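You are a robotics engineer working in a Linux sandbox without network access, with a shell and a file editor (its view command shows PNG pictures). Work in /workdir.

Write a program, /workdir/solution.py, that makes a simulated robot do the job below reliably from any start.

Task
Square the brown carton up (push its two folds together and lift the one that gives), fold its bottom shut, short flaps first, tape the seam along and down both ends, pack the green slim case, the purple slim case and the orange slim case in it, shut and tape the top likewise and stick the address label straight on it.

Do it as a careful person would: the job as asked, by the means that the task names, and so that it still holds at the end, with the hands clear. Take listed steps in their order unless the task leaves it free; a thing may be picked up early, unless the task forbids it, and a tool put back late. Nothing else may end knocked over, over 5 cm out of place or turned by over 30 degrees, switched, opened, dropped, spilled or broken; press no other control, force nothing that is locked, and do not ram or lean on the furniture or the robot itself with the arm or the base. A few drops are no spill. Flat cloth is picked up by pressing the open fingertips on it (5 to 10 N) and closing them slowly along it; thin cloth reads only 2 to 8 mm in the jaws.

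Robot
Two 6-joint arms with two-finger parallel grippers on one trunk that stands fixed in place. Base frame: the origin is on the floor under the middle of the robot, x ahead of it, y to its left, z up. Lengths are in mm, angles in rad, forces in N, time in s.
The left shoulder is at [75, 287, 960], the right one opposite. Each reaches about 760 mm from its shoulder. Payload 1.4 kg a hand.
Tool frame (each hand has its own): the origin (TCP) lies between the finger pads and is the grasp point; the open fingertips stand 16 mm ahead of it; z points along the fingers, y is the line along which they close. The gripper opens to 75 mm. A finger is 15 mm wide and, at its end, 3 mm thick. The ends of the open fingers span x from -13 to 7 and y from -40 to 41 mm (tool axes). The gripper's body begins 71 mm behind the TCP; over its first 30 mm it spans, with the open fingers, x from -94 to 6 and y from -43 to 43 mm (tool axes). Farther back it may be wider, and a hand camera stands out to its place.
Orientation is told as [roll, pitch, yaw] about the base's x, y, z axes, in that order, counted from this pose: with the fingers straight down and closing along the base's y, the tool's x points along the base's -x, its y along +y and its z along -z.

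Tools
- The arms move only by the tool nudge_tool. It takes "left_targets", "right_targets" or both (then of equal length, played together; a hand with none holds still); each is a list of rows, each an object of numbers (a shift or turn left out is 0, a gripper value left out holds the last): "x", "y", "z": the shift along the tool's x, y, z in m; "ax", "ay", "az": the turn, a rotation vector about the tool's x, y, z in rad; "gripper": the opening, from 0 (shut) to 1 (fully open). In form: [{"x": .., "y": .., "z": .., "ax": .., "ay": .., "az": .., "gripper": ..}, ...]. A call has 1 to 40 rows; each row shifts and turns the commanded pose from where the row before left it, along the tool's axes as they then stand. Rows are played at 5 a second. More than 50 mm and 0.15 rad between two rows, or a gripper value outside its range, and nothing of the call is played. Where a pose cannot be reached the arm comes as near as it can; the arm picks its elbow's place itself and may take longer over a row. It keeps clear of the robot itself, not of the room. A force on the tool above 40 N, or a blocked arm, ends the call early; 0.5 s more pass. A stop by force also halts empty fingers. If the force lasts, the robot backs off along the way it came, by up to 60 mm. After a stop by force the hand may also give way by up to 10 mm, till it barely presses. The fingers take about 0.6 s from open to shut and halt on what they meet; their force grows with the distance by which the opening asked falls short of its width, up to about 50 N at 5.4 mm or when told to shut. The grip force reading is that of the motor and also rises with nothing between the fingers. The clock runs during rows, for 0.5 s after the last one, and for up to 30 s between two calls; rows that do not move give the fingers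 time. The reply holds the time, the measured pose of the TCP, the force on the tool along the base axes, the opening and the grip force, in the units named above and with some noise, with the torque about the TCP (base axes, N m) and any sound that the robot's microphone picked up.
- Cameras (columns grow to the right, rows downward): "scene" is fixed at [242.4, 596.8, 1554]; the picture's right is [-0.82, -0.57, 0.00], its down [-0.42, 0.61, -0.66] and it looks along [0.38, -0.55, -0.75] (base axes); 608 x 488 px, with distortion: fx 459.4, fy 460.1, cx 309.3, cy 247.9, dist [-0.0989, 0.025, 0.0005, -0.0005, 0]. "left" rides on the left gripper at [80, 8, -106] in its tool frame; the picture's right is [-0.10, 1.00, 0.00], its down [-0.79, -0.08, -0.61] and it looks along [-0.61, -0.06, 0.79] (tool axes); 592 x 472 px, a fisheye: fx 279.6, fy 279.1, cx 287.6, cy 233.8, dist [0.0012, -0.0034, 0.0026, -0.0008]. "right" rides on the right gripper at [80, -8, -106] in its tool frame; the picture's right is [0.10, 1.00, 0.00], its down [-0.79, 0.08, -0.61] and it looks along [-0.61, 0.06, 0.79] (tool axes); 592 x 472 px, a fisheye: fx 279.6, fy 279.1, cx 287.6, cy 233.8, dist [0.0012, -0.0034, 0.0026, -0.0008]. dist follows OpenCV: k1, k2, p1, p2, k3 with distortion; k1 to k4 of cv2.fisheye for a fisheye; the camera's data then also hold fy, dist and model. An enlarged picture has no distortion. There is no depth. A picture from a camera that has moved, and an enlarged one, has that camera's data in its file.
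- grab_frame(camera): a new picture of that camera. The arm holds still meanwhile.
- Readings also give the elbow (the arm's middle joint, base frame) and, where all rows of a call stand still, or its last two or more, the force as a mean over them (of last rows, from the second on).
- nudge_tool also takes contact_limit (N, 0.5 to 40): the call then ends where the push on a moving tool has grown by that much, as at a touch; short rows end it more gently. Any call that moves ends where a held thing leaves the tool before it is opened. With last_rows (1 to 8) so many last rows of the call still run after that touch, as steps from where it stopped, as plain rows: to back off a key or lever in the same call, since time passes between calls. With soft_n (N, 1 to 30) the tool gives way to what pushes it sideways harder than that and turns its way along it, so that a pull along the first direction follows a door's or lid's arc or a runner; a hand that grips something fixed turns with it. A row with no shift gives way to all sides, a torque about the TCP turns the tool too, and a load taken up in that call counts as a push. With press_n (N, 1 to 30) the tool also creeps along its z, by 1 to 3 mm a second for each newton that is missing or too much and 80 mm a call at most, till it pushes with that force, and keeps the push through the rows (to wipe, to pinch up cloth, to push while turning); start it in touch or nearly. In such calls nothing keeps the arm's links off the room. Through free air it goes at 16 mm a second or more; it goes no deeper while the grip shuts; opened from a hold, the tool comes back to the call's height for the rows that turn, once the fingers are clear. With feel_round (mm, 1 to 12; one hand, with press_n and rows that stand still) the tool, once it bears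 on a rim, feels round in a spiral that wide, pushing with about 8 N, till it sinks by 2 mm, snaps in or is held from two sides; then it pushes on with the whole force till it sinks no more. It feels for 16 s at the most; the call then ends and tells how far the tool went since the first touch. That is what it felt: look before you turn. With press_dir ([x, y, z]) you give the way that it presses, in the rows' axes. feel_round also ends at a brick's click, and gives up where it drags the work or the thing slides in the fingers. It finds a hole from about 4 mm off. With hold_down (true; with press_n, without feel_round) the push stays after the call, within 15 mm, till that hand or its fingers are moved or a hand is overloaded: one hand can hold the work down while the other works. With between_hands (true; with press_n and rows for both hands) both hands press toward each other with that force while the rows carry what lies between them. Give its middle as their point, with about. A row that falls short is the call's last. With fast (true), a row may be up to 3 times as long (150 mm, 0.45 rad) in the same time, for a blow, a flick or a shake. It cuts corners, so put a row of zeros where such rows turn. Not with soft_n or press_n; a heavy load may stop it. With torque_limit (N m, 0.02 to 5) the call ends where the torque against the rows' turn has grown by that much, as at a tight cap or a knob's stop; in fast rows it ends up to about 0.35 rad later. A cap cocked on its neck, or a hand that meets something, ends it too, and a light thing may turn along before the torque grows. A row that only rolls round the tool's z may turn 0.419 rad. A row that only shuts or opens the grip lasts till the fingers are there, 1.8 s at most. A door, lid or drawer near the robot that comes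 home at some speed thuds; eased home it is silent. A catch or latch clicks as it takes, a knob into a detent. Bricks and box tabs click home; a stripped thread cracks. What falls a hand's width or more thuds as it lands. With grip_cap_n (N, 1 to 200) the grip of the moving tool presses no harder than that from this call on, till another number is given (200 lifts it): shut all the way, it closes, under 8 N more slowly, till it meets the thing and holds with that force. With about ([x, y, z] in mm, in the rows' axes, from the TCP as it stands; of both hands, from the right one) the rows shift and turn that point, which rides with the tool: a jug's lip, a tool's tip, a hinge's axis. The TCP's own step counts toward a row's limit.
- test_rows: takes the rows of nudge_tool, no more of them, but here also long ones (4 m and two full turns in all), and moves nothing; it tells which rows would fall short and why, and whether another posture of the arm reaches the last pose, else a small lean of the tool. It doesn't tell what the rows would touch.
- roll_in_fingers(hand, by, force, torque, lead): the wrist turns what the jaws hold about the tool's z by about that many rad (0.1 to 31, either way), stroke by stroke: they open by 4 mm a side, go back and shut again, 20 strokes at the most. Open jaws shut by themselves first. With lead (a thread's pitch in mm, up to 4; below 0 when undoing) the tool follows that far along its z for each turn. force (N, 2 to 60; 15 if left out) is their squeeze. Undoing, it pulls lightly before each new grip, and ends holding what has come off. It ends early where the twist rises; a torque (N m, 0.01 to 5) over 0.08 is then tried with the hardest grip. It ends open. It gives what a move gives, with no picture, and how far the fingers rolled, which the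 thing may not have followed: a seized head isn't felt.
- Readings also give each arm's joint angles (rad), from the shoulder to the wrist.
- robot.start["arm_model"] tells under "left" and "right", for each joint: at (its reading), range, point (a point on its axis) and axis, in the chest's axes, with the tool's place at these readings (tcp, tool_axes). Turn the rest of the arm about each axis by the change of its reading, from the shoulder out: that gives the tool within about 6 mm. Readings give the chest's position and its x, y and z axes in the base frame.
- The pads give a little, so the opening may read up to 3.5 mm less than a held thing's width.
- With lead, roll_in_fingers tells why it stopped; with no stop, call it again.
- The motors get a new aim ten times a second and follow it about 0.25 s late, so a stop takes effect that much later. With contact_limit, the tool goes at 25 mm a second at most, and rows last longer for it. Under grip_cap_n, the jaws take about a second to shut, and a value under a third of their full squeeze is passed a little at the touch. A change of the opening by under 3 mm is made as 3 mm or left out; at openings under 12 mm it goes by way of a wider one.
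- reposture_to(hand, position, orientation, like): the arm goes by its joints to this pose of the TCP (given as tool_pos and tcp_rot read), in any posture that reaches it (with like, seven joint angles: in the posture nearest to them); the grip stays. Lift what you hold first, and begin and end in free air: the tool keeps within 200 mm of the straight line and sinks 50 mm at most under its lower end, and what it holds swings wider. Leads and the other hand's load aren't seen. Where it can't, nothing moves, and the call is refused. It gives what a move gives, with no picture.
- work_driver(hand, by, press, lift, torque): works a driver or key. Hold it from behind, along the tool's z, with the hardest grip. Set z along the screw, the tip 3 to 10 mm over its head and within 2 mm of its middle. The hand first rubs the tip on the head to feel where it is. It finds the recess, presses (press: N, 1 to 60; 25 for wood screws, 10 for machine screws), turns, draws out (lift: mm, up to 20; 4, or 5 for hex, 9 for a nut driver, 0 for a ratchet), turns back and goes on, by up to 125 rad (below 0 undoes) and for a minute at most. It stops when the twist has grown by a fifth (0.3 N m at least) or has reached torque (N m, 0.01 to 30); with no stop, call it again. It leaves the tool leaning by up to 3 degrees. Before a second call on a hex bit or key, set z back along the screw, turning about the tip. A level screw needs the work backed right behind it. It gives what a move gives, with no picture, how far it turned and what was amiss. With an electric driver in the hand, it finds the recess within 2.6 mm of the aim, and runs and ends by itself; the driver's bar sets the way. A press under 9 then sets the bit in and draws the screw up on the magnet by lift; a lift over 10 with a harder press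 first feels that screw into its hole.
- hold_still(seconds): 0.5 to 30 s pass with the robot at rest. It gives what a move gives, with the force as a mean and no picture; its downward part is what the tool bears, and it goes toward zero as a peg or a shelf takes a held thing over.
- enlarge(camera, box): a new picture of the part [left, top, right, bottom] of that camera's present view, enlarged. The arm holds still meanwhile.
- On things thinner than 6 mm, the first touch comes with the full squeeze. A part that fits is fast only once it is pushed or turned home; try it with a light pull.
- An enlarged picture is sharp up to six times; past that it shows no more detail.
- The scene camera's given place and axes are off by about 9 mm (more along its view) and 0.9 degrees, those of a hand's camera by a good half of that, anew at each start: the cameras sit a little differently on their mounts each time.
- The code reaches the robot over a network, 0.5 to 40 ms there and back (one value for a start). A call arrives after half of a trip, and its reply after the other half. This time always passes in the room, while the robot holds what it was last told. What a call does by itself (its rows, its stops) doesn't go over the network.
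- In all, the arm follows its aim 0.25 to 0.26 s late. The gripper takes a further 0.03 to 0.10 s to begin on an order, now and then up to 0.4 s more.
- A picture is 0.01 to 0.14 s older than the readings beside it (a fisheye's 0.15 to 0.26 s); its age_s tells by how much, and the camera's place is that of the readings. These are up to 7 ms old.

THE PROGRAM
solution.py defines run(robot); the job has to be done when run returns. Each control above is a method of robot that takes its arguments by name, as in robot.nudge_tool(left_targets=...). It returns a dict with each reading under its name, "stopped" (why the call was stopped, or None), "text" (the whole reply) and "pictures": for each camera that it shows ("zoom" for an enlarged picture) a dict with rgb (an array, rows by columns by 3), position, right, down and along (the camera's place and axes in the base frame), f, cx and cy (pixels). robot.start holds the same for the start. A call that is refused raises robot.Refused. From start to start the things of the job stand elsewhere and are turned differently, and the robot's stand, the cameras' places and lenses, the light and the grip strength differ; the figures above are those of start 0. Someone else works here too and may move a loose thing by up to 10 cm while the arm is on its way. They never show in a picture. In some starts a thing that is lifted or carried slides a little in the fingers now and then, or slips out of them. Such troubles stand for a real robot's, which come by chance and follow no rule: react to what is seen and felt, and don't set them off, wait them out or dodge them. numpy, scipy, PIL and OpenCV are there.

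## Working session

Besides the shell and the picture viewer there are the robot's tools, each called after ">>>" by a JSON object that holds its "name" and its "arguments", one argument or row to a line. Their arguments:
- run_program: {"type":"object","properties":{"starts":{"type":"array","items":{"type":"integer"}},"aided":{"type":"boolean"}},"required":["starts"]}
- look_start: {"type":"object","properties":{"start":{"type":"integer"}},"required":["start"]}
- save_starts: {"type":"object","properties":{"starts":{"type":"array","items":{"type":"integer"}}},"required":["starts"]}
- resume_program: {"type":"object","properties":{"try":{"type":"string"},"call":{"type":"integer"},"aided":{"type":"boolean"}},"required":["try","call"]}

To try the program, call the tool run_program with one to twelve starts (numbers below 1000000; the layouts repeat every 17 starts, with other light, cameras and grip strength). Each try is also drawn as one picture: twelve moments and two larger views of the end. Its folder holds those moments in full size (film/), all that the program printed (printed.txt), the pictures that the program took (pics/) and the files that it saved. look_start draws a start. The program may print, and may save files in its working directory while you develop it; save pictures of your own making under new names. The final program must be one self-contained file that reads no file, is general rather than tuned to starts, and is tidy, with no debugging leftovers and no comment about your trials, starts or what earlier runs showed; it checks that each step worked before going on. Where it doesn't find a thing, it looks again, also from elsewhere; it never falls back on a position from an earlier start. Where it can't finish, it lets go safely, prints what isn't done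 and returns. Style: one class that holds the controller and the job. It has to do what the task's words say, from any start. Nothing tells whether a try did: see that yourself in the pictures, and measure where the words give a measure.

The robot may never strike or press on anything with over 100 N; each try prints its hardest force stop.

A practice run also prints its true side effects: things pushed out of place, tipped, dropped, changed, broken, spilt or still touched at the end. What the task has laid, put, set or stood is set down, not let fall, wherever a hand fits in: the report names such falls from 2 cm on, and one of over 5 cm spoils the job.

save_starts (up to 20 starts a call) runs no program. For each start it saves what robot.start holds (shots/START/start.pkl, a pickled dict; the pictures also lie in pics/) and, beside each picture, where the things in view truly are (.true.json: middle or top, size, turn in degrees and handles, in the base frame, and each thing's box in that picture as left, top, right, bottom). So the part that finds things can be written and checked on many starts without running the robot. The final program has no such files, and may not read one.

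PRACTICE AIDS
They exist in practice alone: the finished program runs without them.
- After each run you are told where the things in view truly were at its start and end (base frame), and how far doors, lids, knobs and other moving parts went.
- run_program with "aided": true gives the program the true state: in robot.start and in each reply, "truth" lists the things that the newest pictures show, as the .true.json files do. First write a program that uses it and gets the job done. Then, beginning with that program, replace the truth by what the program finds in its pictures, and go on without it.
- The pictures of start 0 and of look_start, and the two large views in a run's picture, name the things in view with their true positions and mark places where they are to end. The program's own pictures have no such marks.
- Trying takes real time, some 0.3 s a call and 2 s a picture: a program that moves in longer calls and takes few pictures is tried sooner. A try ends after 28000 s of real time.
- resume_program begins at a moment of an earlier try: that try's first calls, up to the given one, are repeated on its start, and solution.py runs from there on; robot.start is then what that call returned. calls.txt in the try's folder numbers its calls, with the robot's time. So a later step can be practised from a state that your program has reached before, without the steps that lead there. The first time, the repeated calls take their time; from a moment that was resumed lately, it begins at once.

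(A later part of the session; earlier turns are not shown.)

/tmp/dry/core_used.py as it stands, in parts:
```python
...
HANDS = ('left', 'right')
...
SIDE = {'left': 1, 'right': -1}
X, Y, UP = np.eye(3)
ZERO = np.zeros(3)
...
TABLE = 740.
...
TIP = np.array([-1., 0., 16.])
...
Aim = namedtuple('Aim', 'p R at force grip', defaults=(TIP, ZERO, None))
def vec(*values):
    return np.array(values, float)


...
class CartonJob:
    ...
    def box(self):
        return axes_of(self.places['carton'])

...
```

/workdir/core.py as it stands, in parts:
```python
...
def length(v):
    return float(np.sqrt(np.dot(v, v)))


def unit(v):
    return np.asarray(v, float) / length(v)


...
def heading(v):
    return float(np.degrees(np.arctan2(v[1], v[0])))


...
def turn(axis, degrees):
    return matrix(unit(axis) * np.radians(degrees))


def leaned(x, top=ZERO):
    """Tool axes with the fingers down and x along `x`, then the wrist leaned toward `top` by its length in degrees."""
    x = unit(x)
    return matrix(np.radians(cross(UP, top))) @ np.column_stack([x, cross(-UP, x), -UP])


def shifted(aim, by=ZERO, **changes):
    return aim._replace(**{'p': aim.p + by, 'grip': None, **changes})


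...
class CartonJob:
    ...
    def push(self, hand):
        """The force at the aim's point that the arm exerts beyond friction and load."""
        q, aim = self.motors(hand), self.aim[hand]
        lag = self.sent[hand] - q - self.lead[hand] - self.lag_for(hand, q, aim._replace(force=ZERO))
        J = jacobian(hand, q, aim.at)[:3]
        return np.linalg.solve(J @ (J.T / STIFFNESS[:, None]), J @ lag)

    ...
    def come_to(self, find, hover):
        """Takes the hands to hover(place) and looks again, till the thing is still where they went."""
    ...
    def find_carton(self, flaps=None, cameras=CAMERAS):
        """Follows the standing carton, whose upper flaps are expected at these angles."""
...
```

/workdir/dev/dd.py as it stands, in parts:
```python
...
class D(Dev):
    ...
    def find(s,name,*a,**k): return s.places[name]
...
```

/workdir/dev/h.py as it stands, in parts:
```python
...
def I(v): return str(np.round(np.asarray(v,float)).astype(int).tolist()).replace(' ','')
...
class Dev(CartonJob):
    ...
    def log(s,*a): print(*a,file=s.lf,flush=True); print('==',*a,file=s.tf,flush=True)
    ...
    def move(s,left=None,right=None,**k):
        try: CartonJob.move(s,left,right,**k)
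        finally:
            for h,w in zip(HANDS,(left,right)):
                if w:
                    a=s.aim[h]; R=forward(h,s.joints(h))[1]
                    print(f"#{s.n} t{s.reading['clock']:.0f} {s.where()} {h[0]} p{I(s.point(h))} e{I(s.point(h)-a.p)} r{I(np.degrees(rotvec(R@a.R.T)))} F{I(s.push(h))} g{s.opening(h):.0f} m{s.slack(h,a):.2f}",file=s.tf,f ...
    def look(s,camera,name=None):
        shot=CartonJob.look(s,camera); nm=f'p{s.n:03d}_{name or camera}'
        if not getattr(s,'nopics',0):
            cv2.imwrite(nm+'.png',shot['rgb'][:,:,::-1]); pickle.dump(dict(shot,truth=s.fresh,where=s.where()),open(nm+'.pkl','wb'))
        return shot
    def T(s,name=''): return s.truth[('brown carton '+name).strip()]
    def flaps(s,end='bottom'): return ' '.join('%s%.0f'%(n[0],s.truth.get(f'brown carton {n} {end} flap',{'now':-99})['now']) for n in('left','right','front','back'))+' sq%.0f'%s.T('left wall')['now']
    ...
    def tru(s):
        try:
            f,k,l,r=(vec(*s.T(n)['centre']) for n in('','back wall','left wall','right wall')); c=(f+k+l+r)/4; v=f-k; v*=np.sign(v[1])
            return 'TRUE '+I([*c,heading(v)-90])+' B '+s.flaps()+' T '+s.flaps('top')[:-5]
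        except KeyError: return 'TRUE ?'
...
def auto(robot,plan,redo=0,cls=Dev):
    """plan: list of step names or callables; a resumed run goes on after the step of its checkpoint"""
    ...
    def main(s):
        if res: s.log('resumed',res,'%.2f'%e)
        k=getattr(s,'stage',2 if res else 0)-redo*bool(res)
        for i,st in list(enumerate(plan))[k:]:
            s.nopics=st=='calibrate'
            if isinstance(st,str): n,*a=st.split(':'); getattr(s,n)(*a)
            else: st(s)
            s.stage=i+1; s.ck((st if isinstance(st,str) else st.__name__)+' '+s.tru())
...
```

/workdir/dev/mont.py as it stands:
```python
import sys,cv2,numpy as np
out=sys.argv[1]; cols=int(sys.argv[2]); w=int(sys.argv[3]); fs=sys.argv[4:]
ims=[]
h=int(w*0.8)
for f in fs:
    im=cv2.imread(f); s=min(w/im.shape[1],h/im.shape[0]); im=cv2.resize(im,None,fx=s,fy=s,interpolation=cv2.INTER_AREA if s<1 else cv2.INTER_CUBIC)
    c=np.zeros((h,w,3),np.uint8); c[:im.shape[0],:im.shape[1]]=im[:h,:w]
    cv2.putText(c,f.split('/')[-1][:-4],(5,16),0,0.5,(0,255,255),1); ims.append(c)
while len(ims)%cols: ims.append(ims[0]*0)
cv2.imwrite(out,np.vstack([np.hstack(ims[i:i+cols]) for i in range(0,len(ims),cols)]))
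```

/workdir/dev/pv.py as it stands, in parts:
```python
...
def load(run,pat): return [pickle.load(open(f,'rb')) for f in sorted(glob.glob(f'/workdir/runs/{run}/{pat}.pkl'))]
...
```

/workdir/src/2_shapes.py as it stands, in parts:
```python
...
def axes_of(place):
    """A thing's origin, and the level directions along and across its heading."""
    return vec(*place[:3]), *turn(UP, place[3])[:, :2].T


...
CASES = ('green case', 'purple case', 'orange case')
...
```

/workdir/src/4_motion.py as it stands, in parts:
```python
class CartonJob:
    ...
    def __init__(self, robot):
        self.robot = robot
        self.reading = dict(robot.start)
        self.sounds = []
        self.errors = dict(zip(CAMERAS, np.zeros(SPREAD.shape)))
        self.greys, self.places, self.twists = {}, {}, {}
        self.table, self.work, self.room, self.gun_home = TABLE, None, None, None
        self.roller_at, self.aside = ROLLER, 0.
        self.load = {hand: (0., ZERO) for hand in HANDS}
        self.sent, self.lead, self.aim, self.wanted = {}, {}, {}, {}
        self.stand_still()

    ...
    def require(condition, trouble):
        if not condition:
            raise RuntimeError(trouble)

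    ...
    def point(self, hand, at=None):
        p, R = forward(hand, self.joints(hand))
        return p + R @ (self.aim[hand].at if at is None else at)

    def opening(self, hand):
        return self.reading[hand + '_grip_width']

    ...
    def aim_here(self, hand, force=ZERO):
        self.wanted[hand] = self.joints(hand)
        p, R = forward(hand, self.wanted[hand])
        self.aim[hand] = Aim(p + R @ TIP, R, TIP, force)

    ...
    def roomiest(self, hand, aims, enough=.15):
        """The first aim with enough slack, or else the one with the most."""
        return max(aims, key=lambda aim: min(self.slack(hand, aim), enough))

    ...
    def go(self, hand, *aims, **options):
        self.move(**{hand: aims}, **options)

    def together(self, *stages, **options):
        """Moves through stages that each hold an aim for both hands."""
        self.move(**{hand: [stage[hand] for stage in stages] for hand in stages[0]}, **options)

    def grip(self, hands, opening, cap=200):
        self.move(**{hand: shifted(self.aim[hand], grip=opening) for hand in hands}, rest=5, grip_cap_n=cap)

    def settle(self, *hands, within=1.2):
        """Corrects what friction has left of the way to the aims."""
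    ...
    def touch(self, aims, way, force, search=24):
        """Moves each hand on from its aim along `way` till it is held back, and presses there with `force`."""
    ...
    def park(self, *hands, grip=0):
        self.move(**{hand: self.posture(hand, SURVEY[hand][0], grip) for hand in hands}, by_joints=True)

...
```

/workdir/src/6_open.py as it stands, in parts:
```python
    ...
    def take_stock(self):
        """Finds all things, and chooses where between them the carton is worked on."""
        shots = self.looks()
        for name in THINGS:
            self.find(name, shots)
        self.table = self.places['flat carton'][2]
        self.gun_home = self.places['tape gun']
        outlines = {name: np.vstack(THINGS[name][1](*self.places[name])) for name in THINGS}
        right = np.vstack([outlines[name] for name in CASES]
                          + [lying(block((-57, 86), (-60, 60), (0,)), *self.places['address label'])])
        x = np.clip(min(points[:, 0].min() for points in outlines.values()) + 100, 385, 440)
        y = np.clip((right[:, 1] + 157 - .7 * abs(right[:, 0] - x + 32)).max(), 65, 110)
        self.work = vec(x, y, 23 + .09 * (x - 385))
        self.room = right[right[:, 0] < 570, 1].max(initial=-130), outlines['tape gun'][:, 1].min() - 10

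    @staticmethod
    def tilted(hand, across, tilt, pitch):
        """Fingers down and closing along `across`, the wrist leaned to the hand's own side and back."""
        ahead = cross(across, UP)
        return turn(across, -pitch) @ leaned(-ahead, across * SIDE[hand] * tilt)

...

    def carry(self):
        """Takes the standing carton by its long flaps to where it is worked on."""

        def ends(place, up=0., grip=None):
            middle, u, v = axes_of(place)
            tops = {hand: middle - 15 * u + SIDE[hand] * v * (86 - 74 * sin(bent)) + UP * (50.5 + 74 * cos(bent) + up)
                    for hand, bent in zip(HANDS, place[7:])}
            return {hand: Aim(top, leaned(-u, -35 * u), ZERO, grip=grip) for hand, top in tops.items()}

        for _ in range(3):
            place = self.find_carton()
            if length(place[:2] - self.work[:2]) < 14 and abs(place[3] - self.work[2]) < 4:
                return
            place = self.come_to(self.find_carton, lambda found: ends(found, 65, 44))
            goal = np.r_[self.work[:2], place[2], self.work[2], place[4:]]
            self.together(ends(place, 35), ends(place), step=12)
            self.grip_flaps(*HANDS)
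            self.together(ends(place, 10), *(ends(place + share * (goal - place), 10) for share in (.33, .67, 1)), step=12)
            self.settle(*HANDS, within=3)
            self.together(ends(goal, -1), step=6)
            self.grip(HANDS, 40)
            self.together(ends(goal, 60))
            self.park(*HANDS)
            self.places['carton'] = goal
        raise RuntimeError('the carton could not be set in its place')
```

```bash
cd /workdir
cat > src/9_pack.py <<'E'

    # ---- Turning the carton over and packing it ----

    def turn_over(self):
        """Pinches the long walls near the open end, lifts, rolls both hands, and sets the carton on its bottom."""

        def pinched(middle, angle, share, up=0., wide=0., force=0.):
            spot, u, v = axes_of((*middle, self.table + 94.5 + up, angle))
            aims = {}
            for hand in HANDS:
                tilt, pitch, roll = np.array(FLIP[hand]).T @ (1 - share, share)
                out = SIDE[hand] * v
                aims[hand] = Aim(spot + (40 * share - 20) * u + (88.5 + wide) * out,
                                 self.tilted(hand, v, tilt, pitch) @ turn(UP, -SIDE[hand] * roll), TIP, -force * out, 0)
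            return aims

        place = self.come_to(lambda: self.find_carton((90, 90, 90, 90)), lambda found: pinched(found[:2], found[3], 0, 110, 55))
        first, last = place[[0, 1, 3]], self.packing
        self.together(pinched(first[:2], first[2], 0, 0, 30), pinched(first[:2], first[2], 0, 0, 10))
        self.settle(*HANDS, within=2.5)
        self.together(pinched(first[:2], first[2], 0, 0, 0, 2), pinched(first[:2], first[2], 0, 0, 0, 7), step=5)
        self.require(abs(length(self.point('left') - self.point('right')) - 177) < 12, 'the fingertips missed the walls')
        stages = [(first + moved * (last - first), share, up) for moved, share, up in (
            (0, 0, 20), (0, .1, 65), (.2, .3, 88), (.6, .55, 88), (1, .8, 88), (1, 1, 70), (1, 1, 30), (1, 1, -4))]
        self.together(*(pinched(at[:2], at[2], share, up, 0, 7) for at, share, up in stages), step=10, swing=4)
        self.together(pinched(last[:2], last[2], 1, -2, 0, 1), pinched(last[:2], last[2], 1, 10, 35),
                      pinched(last[:2], last[2], .8, 130, 60), step=15)
        self.park(*HANDS)
        self.places['carton'] = vec(*last[:2], self.table + 52.3, last[2], 90, 0, 0, 0, 0)
        self.find_carton()

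    def on_case(self, place, height=0., grip=None):
        """The right hand on a lying case, leaned toward its shoulder no more than it has to be."""
        middle, ahead, _ = axes_of(place)
        middle[2] = self.table + 16 + height
        back = unit((60 - middle[0], -300 - middle[1], 0))
        ahead *= np.sign(ahead @ (.6 * back - Y))
        return self.roomiest('right', [Aim(middle + 22 * ahead, leaned(ahead, lean * back), TIP, grip=grip)
                                       for lean in range(0, 40, 2)], .05)

    def in_carton(self, aside, height, grip=None):
        """The right hand's fingertips at this height over the table, its body clear of the carton's flaps."""
        middle, u, v = self.box()
        pitch, ahead = (np.interp(height, (70, 120, 170, 220), column) for column in ((-2, 3, 13, 20), (-7, -2, 8, 8)))
        middle[2] = self.table + height
        return self.roomiest('right', [Aim(middle + ahead * u + aside * v, leaned(-u, -(pitch + more) * u - aside / 5 * v), grip=grip)
                                       for more in range(0, 16, 2)], .03)

    def take_case(self, name):
        place = self.come_to(lambda: self.find(name), lambda found: {'right': self.on_case(found, 110, 68)})
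        self.go('right', self.on_case(place, 35, 68))
        self.settle('right', within=2)
        self.go('right', self.on_case(place, 0, 68), step=12)
        self.settle('right', within=2.5)
        self.grip(['right'], 0, CASE_GRIP)
        self.require(45 < self.opening('right') < 58, f'the hand missed the {name}')
        self.load['right'] = CASE_WEIGHT
        self.go('right', self.on_case(place, 30), self.on_case(place, 90), step=15)

    def put_case(self, name, aside):
        """Lowers the held case to the carton's floor and lets it go."""
        middle, u, v = self.box()
        self.go('right', shifted(self.in_carton(0, 255), -200 * v - 40 * u), by_joints=True)
        self.find_carton(cameras=('scene', 'left'))
        self.go('right', *(self.in_carton(aside, height) for height in (255, 220, 170, 120, 80)), step=15)
        self.settle('right', within=1.5)
        self.require(self.opening('right') > 45, f'the {name} slipped out')
        self.go('right', self.in_carton(aside, 40), step=8)
        self.touch({'right': self.in_carton(aside, 36)}, -UP, 3, 30)
        self.require(self.point('right')[2] < self.table + 38, f'the {name} did not reach the floor')
        self.load['right'] = 0., ZERO
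        self.aim_here('right')
        self.grip(['right'], 62 if aside else 56)
        self.leave_carton(aside)

    def leave_carton(self, aside):
        self.go('right', self.in_carton(aside, 62), step=10)
        self.go('right', *(self.in_carton(aside, height, 0) for height in (120, 170, 220)))

    def spread_cases(self, aside):
        """Opens the fingers between the two packed cases, so that the third one fits there."""
        self.go('right', *(self.in_carton(aside, height, 0) for height in (220, 170, 120, 55)))
        self.settle('right', within=2)
        self.go('right', self.in_carton(aside, 21), step=8)
        self.require(self.point('right')[2] < self.table + 32, 'the fingers found no gap between the cases')
        self.go('right', *(self.in_carton(0, 21, opening) for opening in (20, 35, 48)), self.in_carton(0, 21, 55), rest=4)
        self.grip(['right'], 45)
        self.leave_carton(0)

    def pack(self):
        for name, aside in zip(CASES, (38, -38, 0)):
            if not aside:
                self.spread_cases(0)
            self.take_case(name)
            self.put_case(name, aside)
E
python3 - <<'E'
p='src/2_shapes.py'; s=open(p).read()
s+='''CASE_GRIP, CASE_WEIGHT = 25, (1.5, vec(-22, 0, 12))
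# Tilt, pitch and roll of each hand at the start and at the end of turning the carton over.
FLIP = {'left': ((60, 10, -105), (58, -10, 52)), 'right': ((58, 55, -72), (51, 28, 85))}
'''
open(p,'w').write(s)
p='src/6_open.py'; s=open(p).read()
s=s.replace("""outlines['tape gun'][:, 1].min() - 10
""","""outlines['tape gun'][:, 1].min() - 10
        self.packing = vec(max(x - 25, 385), np.clip(self.room[0] + 112, 15, 50), 0)
""")
s=s.replace('''    def carry(self):
        """Takes the standing carton by its long flaps to where it is worked on."""''','''    def carry(self, to):
        """Takes the standing carton by its long flaps to this place and heading."""''')
s=s.replace("length(place[:2] - self.work[:2]) < 14 and abs(place[3] - self.work[2]) < 4","length(place[:2] - to[:2]) < 14 and abs(place[3] - to[2]) < 4").replace("np.r_[self.work[:2], place[2], self.work[2], place[4:]]","np.r_[to[:2], place[2], to[2], place[4:]]")
open(p,'w').write(s)
p='src/4_motion.py'; s=open(p).read()
s=s.replace("self.table, self.work, self.room, self.gun_home = TABLE, None, None, None","self.table, self.work, self.packing, self.room, self.gun_home = TABLE, None, None, None, None")
open(p,'w').write(s)
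E
cat dev/dd.py; cat > solution.py <<'E'
import sys; sys.path.insert(0,'/workdir/dev')
from h import *
def pre(s): s.packing=vec(385,15,0)
def back(s): s.park('right'); s.carry(s.work)
def run(robot): auto(robot,[0]*15+[pre,'turn_over','pack',back])
E
python3 - <<'E'
import pickle,sys
sys.path.insert(0,'/workdir/runs/085_start4')
d=pickle.load(open('/workdir/runs/085_start4/ck405.pk','rb')); print(d['stage'],d['work'],d['room'])
E
```

```text
from fake import *
class D(Dev):
    def follow(s,shape,guess,*a,**k): return guess
    def find(s,name,*a,**k): return s.places[name]
    def settle(s,*a,**k): pass
    def grip_flaps(s,*a): pass
    def require(s,*a): pass
    def touch(s,aims,way,force,search=24): s.move(**{h:shifted(a,way*8) for h,a in aims.items()})
def low(): return [(l.split()[2].split('<')[0],l.split()[3],l.split()[-1]) for l in open('trace.txt') if l.startswith('#') and float(l.split()[-1][1:])<.15]
if __name__=='__main__':
 for x,y in((395,48),(445,25)):
  for z in(136.5,52.3):
    s=D(Fake(4)); s.nopics=1; s.park(*HANDS); s.work=vec(x,y,35); s.places['carton']=vec(x+15,y-18,740+z,34,0,90,90,90,90); s.places['tape gun']=vec(400,480,740,12)
    s.turn_gun(); s.twists['left']=0; s.go('right',s.on_flap('left',90)); s.fetch_gun(); s.run_tape(); s.lay_gun_down(); print(x,z,low())
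15 [385.  65.  23.] (np.float64(-95.0), np.float64(420.80463562532555))
```

>>> {"name": "resume_program", "arguments": {
  "try": "085_start4",
  "call": 405,
  "aided": true
}}

```text
start 4: the program ran to its end; ended at 697 s after 34 calls; force stops 0; side effects: parcel front bottom is still touched; parcel green is still touched; picture: runs/086_start4/film.png
truly, at the start (base frame, mm): brown carton middle [435.0, 235.0, 742.0], turned -90.0 degrees; green slim case middle [317.0, -175.0, 759.0], turned -90.0 degrees; brown carton inside top [390.0, 235.0, 828.0], turned -90.0 degrees; purple slim case middle [401.0, -175.0, 759.0], turned -90.0 degrees; orange slim case middle [485.0, -175.0, 759.0], turned -90.0 degrees; address label middle [605.0, -180.0, 815.0], turned -90.0 degrees; brown carton right bottom flap middle [345.0, 40.0, 745.0], turned to -0.0 degrees (shut 90.0, open 0.0); brown carton back bottom flap middle [341.0, 65.0, 752.0], turned to 0.0 degrees (shut 90.0, open 0.0); brown carton back wall middle [435.0, 65.0, 752.0], turned to 178.0 degrees (shut 90.0, open 0.0); brown carton front bottom flap middle [341.0, 235.0, 742.0], turned to 0.0 degrees (shut 90.0, open 0.0); brown carton left bottom flap middle [345.0, 260.0, 749.0], turned to 0.0 degrees (shut 90.0, open 0.0); brown carton back top flap middle [529.0, 65.0, 752.0], turned to 0.0 degrees (shut 90.0, open 0.0); brown carton left wall middle [435.0, 260.0, 749.0], turned to 2.0 degrees (shut 90.0, open 0.0); label feeder middle [631.0, -180.0, 777.0], turned -90.0 degrees; brown carton front top flap middle [529.0, 235.0, 742.0], turned to 0.0 degrees (shut 90.0, open 0.0); brown carton left top flap middle [525.0, 260.0, 749.0], turned to 0.0 degrees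 (shut 90.0, open 0.0)
truly, at the end (base frame, mm): brown carton middle [366.0, 155.0, 873.0], turned -160.0 degrees; green slim case middle [408.0, 119.0, 951.0], turned -158.0 degrees; brown carton inside top [395.0, 75.0, 919.0], turned -160.0 degrees; purple slim case middle [401.0, -175.0, 759.0], turned -90.0 degrees; orange slim case middle [485.0, -175.0, 759.0], turned -90.0 degrees; address label middle [605.0, -180.0, 815.0], turned -90.0 degrees; brown carton front bottom flap middle [380.0, 116.0, 924.0], turned to 90.2 degrees (shut 90.0, open 0.0); brown carton left bottom flap middle [459.0, 98.0, 921.0], turned to 89.9 degrees (shut 90.0, open 0.0); brown carton back bottom flap middle [409.0, 34.0, 926.0], turned to 90.0 degrees (shut 90.0, open 0.0); brown carton right bottom flap middle [330.0, 51.0, 921.0], turned to 89.9 degrees (shut 90.0, open 0.0); brown carton left wall middle [500.0, 112.0, 875.0], turned to 89.8 degrees (shut 90.0, open 0.0); brown carton back wall middle [424.0, -8.0, 876.0], turned to 90.2 degrees (shut 90.0, open 0.0); brown carton right wall middle [290.0, 35.0, 875.0], turned to 89.8 degrees (shut 90.0, open 0.0); brown carton front top flap middle [371.0, 142.0, 781.0], turned to 16.9 degrees (shut 90.0, open 0.0); brown carton left top flap middle [501.0, 110.0, 785.0], turned to 0.0 degrees (shut 90.0, open 0.0); brown carton right top flap middle [291.0, 34.0, 785.0], turned to 1.1 degrees (shut 90.0, open 0.0)
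truly, parts that move: brown carton right bottom flap turns from 90 (shut) to 0 (open) degrees: -0 at the start, -0 to 90 on the way, 89.9 at the end; brown carton back bottom flap turns from 90 (shut) to 0 (open) degrees: 0 at the start, 0 to 90 on the way, 90 at the end; brown carton back wall turns from 90 (shut) to 0 (open) degrees: 178 at the start, 90.2 to 178 on the way, 90.2 at the end; brown carton front bottom flap turns from 90 (shut) to 0 (open) degrees: 0 at the start, 0 to 90.3 on the way, 90.2 at the end; brown carton left bottom flap turns from 90 (shut) to 0 (open) degrees: 0 at the start, 0 to 90 on the way, 89.9 at the end; brown carton back top flap turns from 90 (shut) to 0 (open) degrees: 0 at the start, 0 to 2.3 on the way, 0.9 at the end; brown carton left wall turns from 90 (shut) to 0 (open) degrees: 2 at the start, 2 to 89.8 on the way, 89.8 at the end; brown carton front top flap turns from 90 (shut) to 0 (open) degrees: 0 at the start, -0.8 to 17.8 on the way, 16.9 at the end
EXC RuntimeError('the arms were stopped: stopped in row 2 (right hand): the arm was blocked (hand on something outside); the commanded pose is now the mea
```

```bash
cd /workdir; dev/L; dev/T 086 0 | head -90 | cut -c1-130
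```

```text
--- 086_start4
resumed ('085_start4', 405) 0.99
CK 405 pre TRUE [404,36,876,24] B l90 r90 f90 b90 sq90 T l0 r1 f1 b1 t638
CK 423 turn_over TRUE [404,50,876,20] B l90 r90 f90 b90 sq90 T l0 r1 f1 b1 t671
 #439>> stopped in row 2 (right hand): the arm was blocked (hand on something outside); the commanded pose is now the measured one
EXC RuntimeError('the arms were stopped: stopped in row 2 (right hand): the arm was blocked (hand on something outside); the commanded pose is now the measured one') ['main:90', 'pack:1392', 'put_case:1363', 'settle:686', 'move:31', 'move:648']
== resumed ('085_start4', 405) 0.99
== CK 405 pre TRUE [404,36,876,24] B l90 r90 f90 b90 sq90 T l0 r1 f1 b1 t638
follow standing [402,33,874,27,0,90,90,86,87] q0.94 l0.019 TRUE [404,34,876,24] B l90 r90 f90 b90 sq90 T l0 r1 f1 b2
#409 come_to l p[318,154,937] e[-1,2,-5] r[0,1,0] F[-1,1,2] g0 m0.32
#409 come_to r p[455,-103,943] e[4,0,1] r[0,-1,-1] F[-1,-1,0] g0 m0.04
follow standing [401,34,874,26,0,90,90,88,90] q0.97 l0.005 TRUE [404,34,876,24] B l90 r90 f90 b90 sq90 T l0 r1 f1 b2
#413 turn_over l p[341,114,832] e[2,0,0] r[0,1,1] F[-2,2,2] g0 m0.13
#413 turn_over r p[428,-61,833] e[2,2,1] r[0,0,0] F[-1,-2,1] g0 m0.32
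#416 turn_over l p[344,108,830] e[1,4,-2] r[0,1,1] F[3,-7,0] g0 m0.15
#416 turn_over r p[427,-57,831] e[5,-3,-1] r[0,0,-1] F[-4,7,0] g0 m0.34
#418 turn_over l p[412,89,960] e[7,-14,132] r[-26,3,2] F[8,-9,-21] g0 m0.43
#418 turn_over r p[392,-53,936] e[-13,21,108] r[19,-13,14] F[6,13,-19] g0 m0.27
#419 turn_over l p[396,162,960] e[-1,-2,-2] r[0,1,0] F[0,1,1] g0 m0.25
#419 turn_over r p[397,-130,964] e[0,3,2] r[1,0,1] F[-1,-2,0] g0 m0.60
#420 park l p[231,366,1001] e[0,0,4] r[0,0,0] F[1,0,-3] g0 m0.43
#420 park r p[265,-256,1023] e[0,1,1] r[0,0,0] F[0,0,0] g0 m0.34
follow standing [400,50,790,20,90,0,0,3,2] q0.94 l0.018 TRUE [404,50,876,20] B l90 r90 f90 b90 sq90 T l0 r1 f1 b1
== CK 423 turn_over TRUE [404,50,876,20] B l90 r90 f90 b90 sq90 T l0 r1 f1 b1 t671
spot green case [316,-172,739,-91] d[-1,3,-1] q0.92
#427 come_to r p[317,-191,862] e[1,2,-1] r[0,0,0] F[0,0,1] g68 m0.57
spot green case [315,-173,741,-90] d[-2,2,0] q0.89
#431 take_case r p[315,-194,787] e[0,1,-2] r[0,0,0] F[0,0,1] g68 m0.82
#432 take_case r p[315,-194,752] e[0,1,-1] r[0,0,0] F[0,0,1] g68 m0.78
#433 take_case r p[315,-194,752] e[0,1,-2] r[0,0,0] F[0,0,1] g51 m0.78
#434 take_case r p[317,-194,844] e[2,1,1] r[0,0,0] F[0,0,0] g51 m0.65
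#435 put_case r p[441,-147,996] e[2,2,4] r[0,-1,0] F[0,0,-1] g51 m0.46
follow standing [402,46,790,21,90,0,0,3,5] q0.94 l0.007 TRUE [404,50,876,20] B l90 r90 f90 b90 sq90 T l0 r1 f1 b1
#438 put_case r p[389,118,932] e[6,40,115] r[15,-5,0] F[2,4,-26] g52 m0.04
==   #439>> stopped in row 2 (right hand): the arm was blocked (hand on something outside); the commanded pose is now the measured
```

```bash
cd /workdir; ls runs/086_start4/film; sed -n 414,421p runs/086_start4/calls.txt | cut -c1-160; dev/F 086 1 2 3 4 5 6
```

```text
00_428s.png
01_451s.png
02_504s.png
03_530s.png
04_560s.png
05_590s.png
06_638s.png
07_644s.png
08_671s.png
09_672s.png
10_688s.png
11_697s.png
414 647.5 s nudge_tool
415 648.5 s nudge_tool
416 650.1 s nudge_tool
417 659.0 s nudge_tool
418 663.7 s nudge_tool
419 667.3 s nudge_tool
420 670.9 s nudge_tool
421 670.9 s grab_frame
```

View /workdir/dev/a.png

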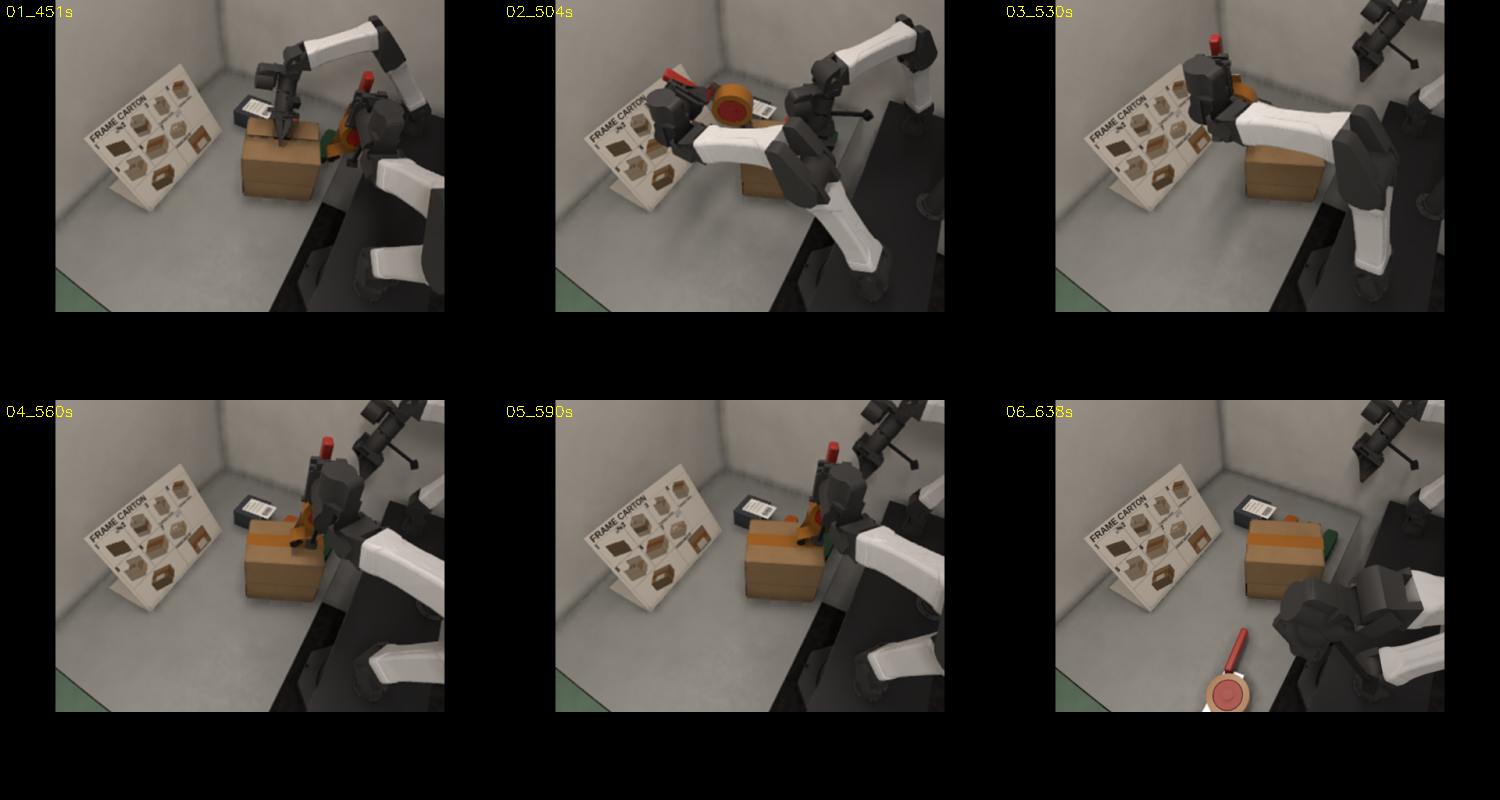

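```bash
cd /workdir
cat > solution.py <<'E'
import sys; sys.path.insert(0,'/workdir/dev')
from h import *
class St(Dev):
    def together(s,*st,**k):
        for x in st:
            Dev.together(s,x,**k)
            if len(st)>4: s.look('scene'); print(s.tru(),file=s.tf); s.require(max(length(s.point(h)-s.aim[h].p) for h in HANDS)<40,'lost')
def pre(s): s.packing=vec(385,15,0)
def run(robot): auto(robot,[0]*15+[pre,'turn_over'],cls=St)
E
sed -i 's/self.table + 94.5 + up/self.table + 102 + 15 * (.5 - share) - 7.5 + up/' src/9_pack.py; sed -i 's/self.table + 102 + 15 \* (.5 - share) - 7.5 + up/self.table + 102 - 15 * share + up/' src/9_pack.py; grep -n "102" src/9_pack.py
```

```text
8:            spot, u, v = axes_of((*middle, self.table + 102 - 15 * share + up, angle))
```

>>> {"name": "resume_program", "arguments": {
  "try": "085_start4",
  "call": 405,
  "aided": true
}}

```text
start 4: the program ran to its end; ended at 669 s after 27 calls; force stops 0; side effects: parcel back bottom is still touched; parcel front bottom is still touched; picture: runs/087_start4/film.png
truly, at the start (base frame, mm): brown carton middle [435.0, 235.0, 742.0], turned -90.0 degrees; green slim case middle [317.0, -175.0, 759.0], turned -90.0 degrees; brown carton inside top [390.0, 235.0, 828.0], turned -90.0 degrees; purple slim case middle [401.0, -175.0, 759.0], turned -90.0 degrees; orange slim case middle [485.0, -175.0, 759.0], turned -90.0 degrees; address label middle [605.0, -180.0, 815.0], turned -90.0 degrees; brown carton right bottom flap middle [345.0, 40.0, 745.0], turned to -0.0 degrees (shut 90.0, open 0.0); brown carton back bottom flap middle [341.0, 65.0, 752.0], turned to 0.0 degrees (shut 90.0, open 0.0); brown carton back wall middle [435.0,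 65.0, 752.0], turned to 178.0 degrees (shut 90.0, open 0.0); brown carton front bottom flap middle [341.0, 235.0, 742.0], turned to 0.0 degrees (shut 90.0, open 0.0); brown carton left bottom flap middle [345.0, 260.0, 749.0], turned to 0.0 degrees (shut 90.0, open 0.0); brown carton back top flap middle [529.0, 65.0, 752.0], turned to 0.0 degrees (shut 90.0, open 0.0); brown carton left wall middle [435.0, 260.0, 749.0], turned to 2.0 degrees (shut 90.0, open 0.0); label feeder middle [631.0, -180.0, 777.0], turned -90.0 degrees; brown carton front top flap middle [529.0, 235.0, 742.0], turned to 0.0 degrees (shut 90.0, open 0.0); brown carton left top flap middle [525.0, 260.0, 749.0], turned to 0.0 degrees (shut 90.0, open 0.0)
truly, at the end (base frame, mm): brown carton middle [372.0, 106.0, 876.0], turned -158.0 degrees; green slim case middle [317.0, -175.0, 759.0], turned -90.0 degrees; brown carton inside top [404.0, 26.0, 921.0], turned -158.0 degrees; purple slim case middle [401.0, -175.0, 759.0], turned -90.0 degrees; orange slim case middle [485.0, -175.0, 759.0], turned -90.0 degrees; address label middle [605.0, -180.0, 815.0], turned -90.0 degrees; brown carton front bottom flap middle [388.0, 66.0, 927.0], turned to 90.1 degrees (shut 90.0, open 0.0); brown carton back bottom flap middle [420.0, -15.0, 927.0], turned to 90.0 degrees (shut 90.0, open 0.0); brown carton back wall middle [436.0, -55.0, 876.0], turned to 90.2 degrees (shut 90.0, open 0.0); brown carton left bottom flap middle [468.0, 51.0, 923.0], turned to 89.8 degrees (shut 90.0, open 0.0); brown carton right bottom flap middle [340.0, 0.0, 923.0], turned to 89.8 degrees (shut 90.0, open 0.0); brown carton right wall middle [300.0, -16.0, 876.0], turned to 89.8 degrees (shut 90.0, open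 0.0); brown carton left wall middle [508.0, 67.0, 876.0], turned to 89.8 degrees (shut 90.0, open 0.0); brown carton back top flap middle [436.0, -55.0, 783.0], turned to 0.5 degrees (shut 90.0, open 0.0); brown carton front top flap middle [372.0, 106.0, 783.0], turned to 0.9 degrees (shut 90.0, open 0.0); brown carton right top flap middle [301.0, -16.0, 787.0], turned to 1.1 degrees (shut 90.0, open 0.0)
truly, parts that move: brown carton right bottom flap turns from 90 (shut) to 0 (open) degrees: -0 at the start, -0 to 89.9 on the way, 89.8 at the end; brown carton back bottom flap turns from 90 (shut) to 0 (open) degrees: 0 at the start, 0 to 90 on the way, 90 at the end; brown carton back wall turns from 90 (shut) to 0 (open) degrees: 178 at the start, 90.2 to 178 on the way, 90.2 at the end; brown carton front bottom flap turns from 90 (shut) to 0 (open) degrees: 0 at the start, 0 to 90.2 on the way, 90.1 at the end; brown carton left bottom flap turns from 90 (shut) to 0 (open) degrees: 0 at the start, 0 to 89.9 on the way, 89.8 at the end; brown carton back top flap turns from 90 (shut) to 0 (open) degrees: 0 at the start, 0 to 1.6 on the way, 0.5 at the end; brown carton left wall turns from 90 (shut) to 0 (open) degrees: 2 at the start, 2 to 89.8 on the way, 89.8 at the end; brown carton front top flap turns from 90 (shut) to 0 (open) degrees: 0 at the start, 0 to 0.9 on the way, 0.9 at the end
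EXC RuntimeError('lost')
```

```bash
cd /workdir; dev/L; dev/T 087 413 | head -60 | cut -c1-130; python3 dev/mont.py dev/a.png 4 400 $(ls runs/087_start4/p*scene.png | tail -n +3 | head -8)
```

```text
--- 087_start4
resumed ('086_start4', 405) 0.00
EXC RuntimeError('lost') ['main:90', 'turn_over:1322', 'together:7', 'require:511']
#413 turn_over l p[328,134,833] e[-4,3,-6] r[0,2,1] F[-1,1,2] g0 m0.10
#413 turn_over r p[432,-82,837] e[-1,1,-2] r[0,1,0] F[0,-1,1] g0 m0.30
#414 turn_over l p[342,113,840] e[2,0,1] r[0,1,0] F[-1,1,1] g0 m0.15
#414 turn_over r p[420,-60,834] e[-4,4,-6] r[0,1,0] F[-1,-3,2] g0 m0.33
#419 turn_over l p[343,109,836] e[-2,4,-4] r[0,2,1] F[2,-4,-1] g0 m0.18
#419 turn_over r p[422,-58,839] e[2,-2,-1] r[0,1,-1] F[-1,3,0] g0 m0.35
#420 turn_over l p[343,109,835] e[-2,5,-5] r[0,2,2] F[4,-8,0] g0 m0.18
#420 turn_over r p[422,-58,838] e[2,-2,-2] r[0,1,-1] F[-3,7,0] g0 m0.35
#421 turn_over l p[345,108,858] e[0,4,-2] r[0,1,2] F[5,-9,-2] g0 m0.21
#421 turn_over r p[426,-57,860] e[5,-1,0] r[0,0,-1] F[-4,6,1] g0 m0.35
TRUE [405,33,876,24] B l90 r90 f90 b90 sq90 T l0 r1 f0 b1
#423 turn_over l p[348,109,901] e[0,3,-2] r[0,0,1] F[4,-8,0] g0 m0.37
#423 turn_over r p[429,-57,901] e[5,-3,-2] r[0,0,-1] F[-4,7,1] g0 m0.37
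TRUE [406,32,876,25] B l90 r90 f90 b90 sq90 T l0 r1 f0 b1
#425 turn_over l p[361,99,937] e[1,-10,14] r[-3,-1,-2] F[2,-4,-1] g0 m0.61
#425 turn_over r p[405,-38,933] e[-15,19,10] r[3,2,4] F[-2,0,0] g0 m0.47
TRUE [406,28,876,23] B l90 r90 f90 b90 sq90 T l0 r1 f0 b1
#427 turn_over l p[375,93,932] e[-3,-17,13] r[-3,-1,-3] F[0,1,0] g0 m0.48
#427 turn_over r p[391,-42,930] e[-18,23,11] r[4,1,5] F[-1,-2,1] g0 m0.60
TRUE [404,26,876,22] B l90 r90 f90 b90 sq90 T l0 r1 f1 b1
#429 turn_over l p[391,85,933] e[-6,-18,17] r[-4,1,-2] F[0,0,-1] g0 m0.43
#429 turn_over r p[387,-54,929] e[-10,20,14] r[4,-1,5] F[-1,-2,0] g0 m0.71
TRUE [404,24,876,22] B l90 r90 f90 b90 sq90 T l0 r1 f0 b1
#431 turn_over l p[406,83,947] e[1,-21,52] r[-11,-1,-1] F[0,-1,-7] g0 m0.43
#431 turn_over r p[395,-50,933] e[-10,24,38] r[7,-4,7] F[1,1,-4] g0 m0.27
TRUE [404,26,876,22] B l90 r90 f90 b90 sq90 T l0 r1 f1 b0
== EXC RuntimeError('lost') ['main:90', 'turn_over:1322', 'together:7', 'require:511']
```

View /workdir/dev/a.png

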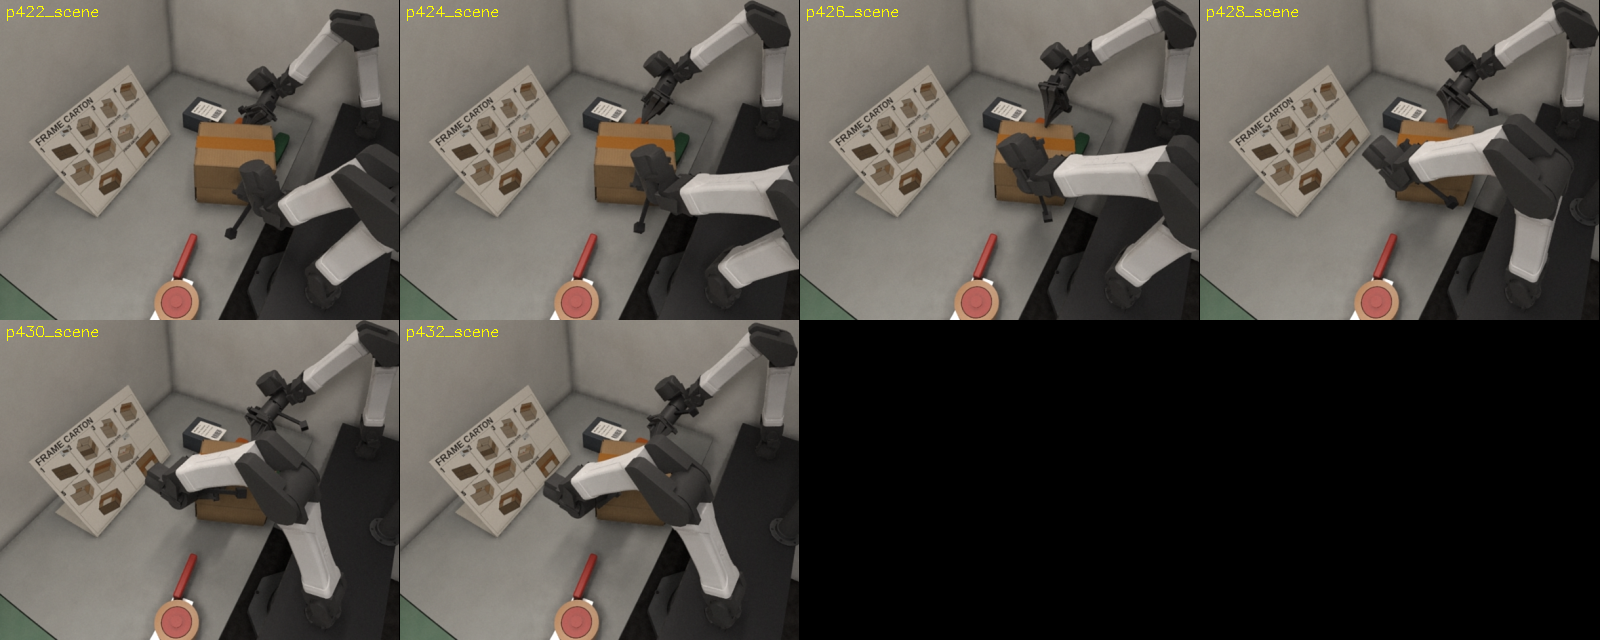

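```bash
cd /workdir; cat > solution.py <<'E'
import sys; sys.path.insert(0,'/workdir/dev')
from h import *
def test(s):
    pl=s.find_carton((90,90,90,90))
    def P(share,up=0.,wide=0.,force=0.,du=0,grip=0):
        spot,u,v=axes_of((*pl[:2],s.table+125+up,pl[3])); A={}
        for hand in HANDS:
            tilt,pitch,roll=np.array(FLIP[hand]).T@(1-share,share); out=SIDE[hand]*v
            A[hand]=Aim(spot+du*u+(90+wide)*out,s.tilted(hand,v,tilt,pitch)@turn(UP,-SIDE[hand]*roll),TIP,-force*out,grip)
        return A
    s.move(**P(0,90,55),by_joints=True)
    for share in(0,.5):
      for f in(7,12,18):
        s.together(P(share,0,25),P(share,0,8)); s.settle(*HANDS,within=3); s.together(P(share,0,0,2),P(share,0,0,f),step=5)
        s.together(P(share,30,0,f),step=8); s.look('scene')
        s.log(share,f,s.tru()[:22],[I(s.push(h)) for h in HANDS],[I(s.point(h)-s.aim[h].p) for h in HANDS],'%.1f'%length(s.point('left')-s.point('right')))
        z=s.T()['centre'][2]
        s.together(P(share,0,0,f),P(share,0,0,1),P(share,0,25),step=8)
        if z>890: break
def run(robot): auto(robot,[0]*15+[test])
E
```

```text
(no output)
```

>>> {"name": "resume_program", "arguments": {
  "try": "085_start4",
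  "call": 405,
  "aided": true
}}

```text
start 4: the program ran to its end; ended at 638 s after 0 calls; force stops 0; side effects: none; picture: runs/088_start4/film.png
truly, at the start (base frame, mm): brown carton middle [435.0, 235.0, 742.0], turned -90.0 degrees; green slim case middle [317.0, -175.0, 759.0], turned -90.0 degrees; brown carton inside top [390.0, 235.0, 828.0], turned -90.0 degrees; purple slim case middle [401.0, -175.0, 759.0], turned -90.0 degrees; orange slim case middle [485.0, -175.0, 759.0], turned -90.0 degrees; address label middle [605.0, -180.0, 815.0], turned -90.0 degrees; brown carton right bottom flap middle [345.0, 40.0, 745.0], turned to -0.0 degrees (shut 90.0, open 0.0); brown carton back bottom flap middle [341.0, 65.0, 752.0], turned to 0.0 degrees (shut 90.0, open 0.0); brown carton back wall middle [435.0, 65.0, 752.0], turned to 178.0 degrees (shut 90.0, open 0.0); brown carton front bottom flap middle [341.0, 235.0, 742.0], turned to 0.0 degrees (shut 90.0, open 0.0); brown carton left bottom flap middle [345.0, 260.0, 749.0], turned to 0.0 degrees (shut 90.0, open 0.0); brown carton back top flap middle [529.0, 65.0, 752.0], turned to 0.0 degrees (shut 90.0, open 0.0); brown carton left wall middle [435.0, 260.0, 749.0], turned to 2.0 degrees (shut 90.0, open 0.0); label feeder middle [631.0, -180.0, 777.0], turned -90.0 degrees; brown carton front top flap middle [529.0, 235.0, 742.0], turned to 0.0 degrees (shut 90.0, open 0.0); brown carton left top flap middle [525.0, 260.0, 749.0], turned to 0.0 degrees (shut 90.0, open 0.0)
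truly, at the end (base frame, mm): brown carton middle [369.0, 114.0, 876.0], turned -156.0 degrees; green slim case middle [317.0, -175.0, 759.0], turned -90.0 degrees; brown carton inside top [404.0, 35.0, 921.0], turned -156.0 degrees; purple slim case middle [401.0, -175.0, 759.0], turned -90.0 degrees; orange slim case middle [485.0, -175.0, 759.0], turned -90.0 degrees; address label middle [605.0, -180.0, 815.0], turned -90.0 degrees; red tape gun middle [364.0, 424.0, 769.0], turned 99.0 degrees; brown carton right wall middle [302.0, -12.0, 876.0], turned to 89.8 degrees (shut 90.0, open 0.0); brown carton right bottom flap middle [342.0, 6.0, 923.0], turned to 89.9 degrees (shut 90.0, open 0.0); brown carton back wall middle [440.0, -45.0, 876.0], turned to 90.2 degrees (shut 90.0, open 0.0); brown carton back bottom flap middle [422.0, -6.0, 927.0], turned to 90.0 degrees (shut 90.0, open 0.0); brown carton front bottom flap middle [386.0, 74.0, 927.0], turned to 90.2 degrees (shut 90.0, open 0.0); brown carton right top flap middle [303.0, -11.0, 787.0], turned to 1.1 degrees (shut 90.0, open 0.0); brown carton front top flap middle [369.0, 113.0, 783.0], turned to 0.6 degrees (shut 90.0, open 0.0); brown carton back top flap middle [439.0, -44.0, 783.0], turned to 1.6 degrees (shut 90.0, open 0.0); brown carton left bottom flap middle [467.0, 63.0, 923.0], turned to 89.9 degrees (shut 90.0, open 0.0)
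truly, parts that move: brown carton right bottom flap turns from 90 (shut) to 0 (open) degrees: -0 at the start, -0 to 89.9 on the way, 89.9 at the end; brown carton back bottom flap turns from 90 (shut) to 0 (open) degrees: 0 at the start, 0 to 90 on the way, 90 at the end; brown carton back wall turns from 90 (shut) to 0 (open) degrees: 178 at the start, 90.2 to 178 on the way, 90.2 at the end; brown carton front bottom flap turns from 90 (shut) to 0 (open) degrees: 0 at the start, 0 to 90.2 on the way, 90.2 at the end; brown carton left bottom flap turns from 90 (shut) to 0 (open) degrees: 0 at the start, 0 to 89.9 on the way, 89.9 at the end; brown carton back top flap turns from 90 (shut) to 0 (open) degrees: 0 at the start, 0 to 1.6 on the way, 1.6 at the end; brown carton left wall turns from 90 (shut) to 0 (open) degrees: 2 at the start, 2 to 2 on the way, 2 at the end; brown carton front top flap turns from 90 (shut) to 0 (open) degrees: 0 at the start, 0 to 0.6 on the way, 0.6 at the end
```

```bash
cd /workdir; dev/L
```

```text
--- 088_start4
resumed ('086_start4', 405) 0.00
```

```bash
cd /workdir; sed -i "s/k=getattr(s,'stage',2 if res else 0)-redo\*bool(res)/k=plan.count(0) or getattr(s,'stage',2 if res else 0)-redo*bool(res)/" dev/h.py; sed -i 's/\[0\]\*15+\[test\]/[0,test]/' solution.py
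```

```text
(no output)
```

>>> {"name": "resume_program", "arguments": {
  "try": "085_start4",
  "call": 405,
  "aided": true
}}

```text
start 4: the program ran to its end; ended at 693 s after 37 calls; force stops 0; side effects: none; picture: runs/089_start4/film.png
truly, at the start (base frame, mm): brown carton middle [435.0, 235.0, 742.0], turned -90.0 degrees; green slim case middle [317.0, -175.0, 759.0], turned -90.0 degrees; brown carton inside top [390.0, 235.0, 828.0], turned -90.0 degrees; purple slim case middle [401.0, -175.0, 759.0], turned -90.0 degrees; orange slim case middle [485.0, -175.0, 759.0], turned -90.0 degrees; address label middle [605.0, -180.0, 815.0], turned -90.0 degrees; brown carton right bottom flap middle [345.0, 40.0, 745.0], turned to -0.0 degrees (shut 90.0, open 0.0); brown carton back bottom flap middle [341.0, 65.0, 752.0], turned to 0.0 degrees (shut 90.0, open 0.0); brown carton back wall middle [435.0, 65.0, 752.0], turned to 178.0 degrees (shut 90.0, open 0.0); brown carton front bottom flap middle [341.0, 235.0, 742.0], turned to 0.0 degrees (shut 90.0, open 0.0); brown carton left bottom flap middle [345.0, 260.0, 749.0], turned to 0.0 degrees (shut 90.0, open 0.0); brown carton back top flap middle [529.0, 65.0, 752.0], turned to 0.0 degrees (shut 90.0, open 0.0); brown carton left wall middle [435.0, 260.0, 749.0], turned to 2.0 degrees (shut 90.0, open 0.0); label feeder middle [631.0, -180.0, 777.0], turned -90.0 degrees; brown carton front top flap middle [529.0, 235.0, 742.0], turned to 0.0 degrees (shut 90.0, open 0.0); brown carton left top flap middle [525.0, 260.0, 749.0], turned to 0.0 degrees (shut 90.0, open 0.0)
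truly, at the end (base frame, mm): brown carton middle [382.0, 118.0, 876.0], turned -159.0 degrees; green slim case middle [317.0, -175.0, 759.0], turned -90.0 degrees; brown carton inside top [413.0, 37.0, 921.0], turned -159.0 degrees; purple slim case middle [401.0, -175.0, 759.0], turned -90.0 degrees; orange slim case middle [485.0, -175.0, 759.0], turned -90.0 degrees; address label middle [605.0, -180.0, 815.0], turned -90.0 degrees; brown carton back wall middle [443.0, -45.0, 876.0], turned to 90.3 degrees (shut 90.0, open 0.0); brown carton back bottom flap middle [428.0, -5.0, 927.0], turned to 90.0 degrees (shut 90.0, open 0.0); brown carton back top flap middle [443.0, -44.0, 783.0], turned to 1.0 degrees (shut 90.0, open 0.0); brown carton front top flap middle [382.0, 117.0, 783.0], turned to 0.6 degrees (shut 90.0, open 0.0); brown carton front bottom flap middle [397.0, 77.0, 927.0], turned to 90.1 degrees (shut 90.0, open 0.0); brown carton right bottom flap middle [348.0, 12.0, 923.0], turned to 89.8 degrees (shut 90.0, open 0.0); brown carton left bottom flap middle [477.0, 61.0, 923.0], turned to 89.8 degrees (shut 90.0, open 0.0); brown carton right wall middle [308.0, -3.0, 876.0], turned to 89.7 degrees (shut 90.0, open 0.0); brown carton left wall middle [517.0, 76.0, 876.0], turned to 89.7 degrees (shut 90.0, open 0.0); brown carton right top flap middle [309.0, -3.0, 787.0], turned to 1.1 degrees (shut 90.0, open 0.0)
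truly, parts that move: brown carton right bottom flap turns from 90 (shut) to 0 (open) degrees: -0 at the start, -0 to 89.9 on the way, 89.8 at the end; brown carton back bottom flap turns from 90 (shut) to 0 (open) degrees: 0 at the start, 0 to 90 on the way, 90 at the end; brown carton back wall turns from 90 (shut) to 0 (open) degrees: 178 at the start, 90.2 to 178 on the way, 90.3 at the end; brown carton front bottom flap turns from 90 (shut) to 0 (open) degrees: 0 at the start, 0 to 90.2 on the way, 90.1 at the end; brown carton left bottom flap turns from 90 (shut) to 0 (open) degrees: 0 at the start, 0 to 89.9 on the way, 89.8 at the end; brown carton back top flap turns from 90 (shut) to 0 (open) degrees: 0 at the start, -0.5 to 1.6 on the way, 1 at the end; brown carton left wall turns from 90 (shut) to 0 (open) degrees: 2 at the start, 2 to 89.8 on the way, 89.7 at the end; brown carton front top flap turns from 90 (shut) to 0 (open) degrees: 0 at the start, 0 to 1.7 on the way, 0.6 at the end
```

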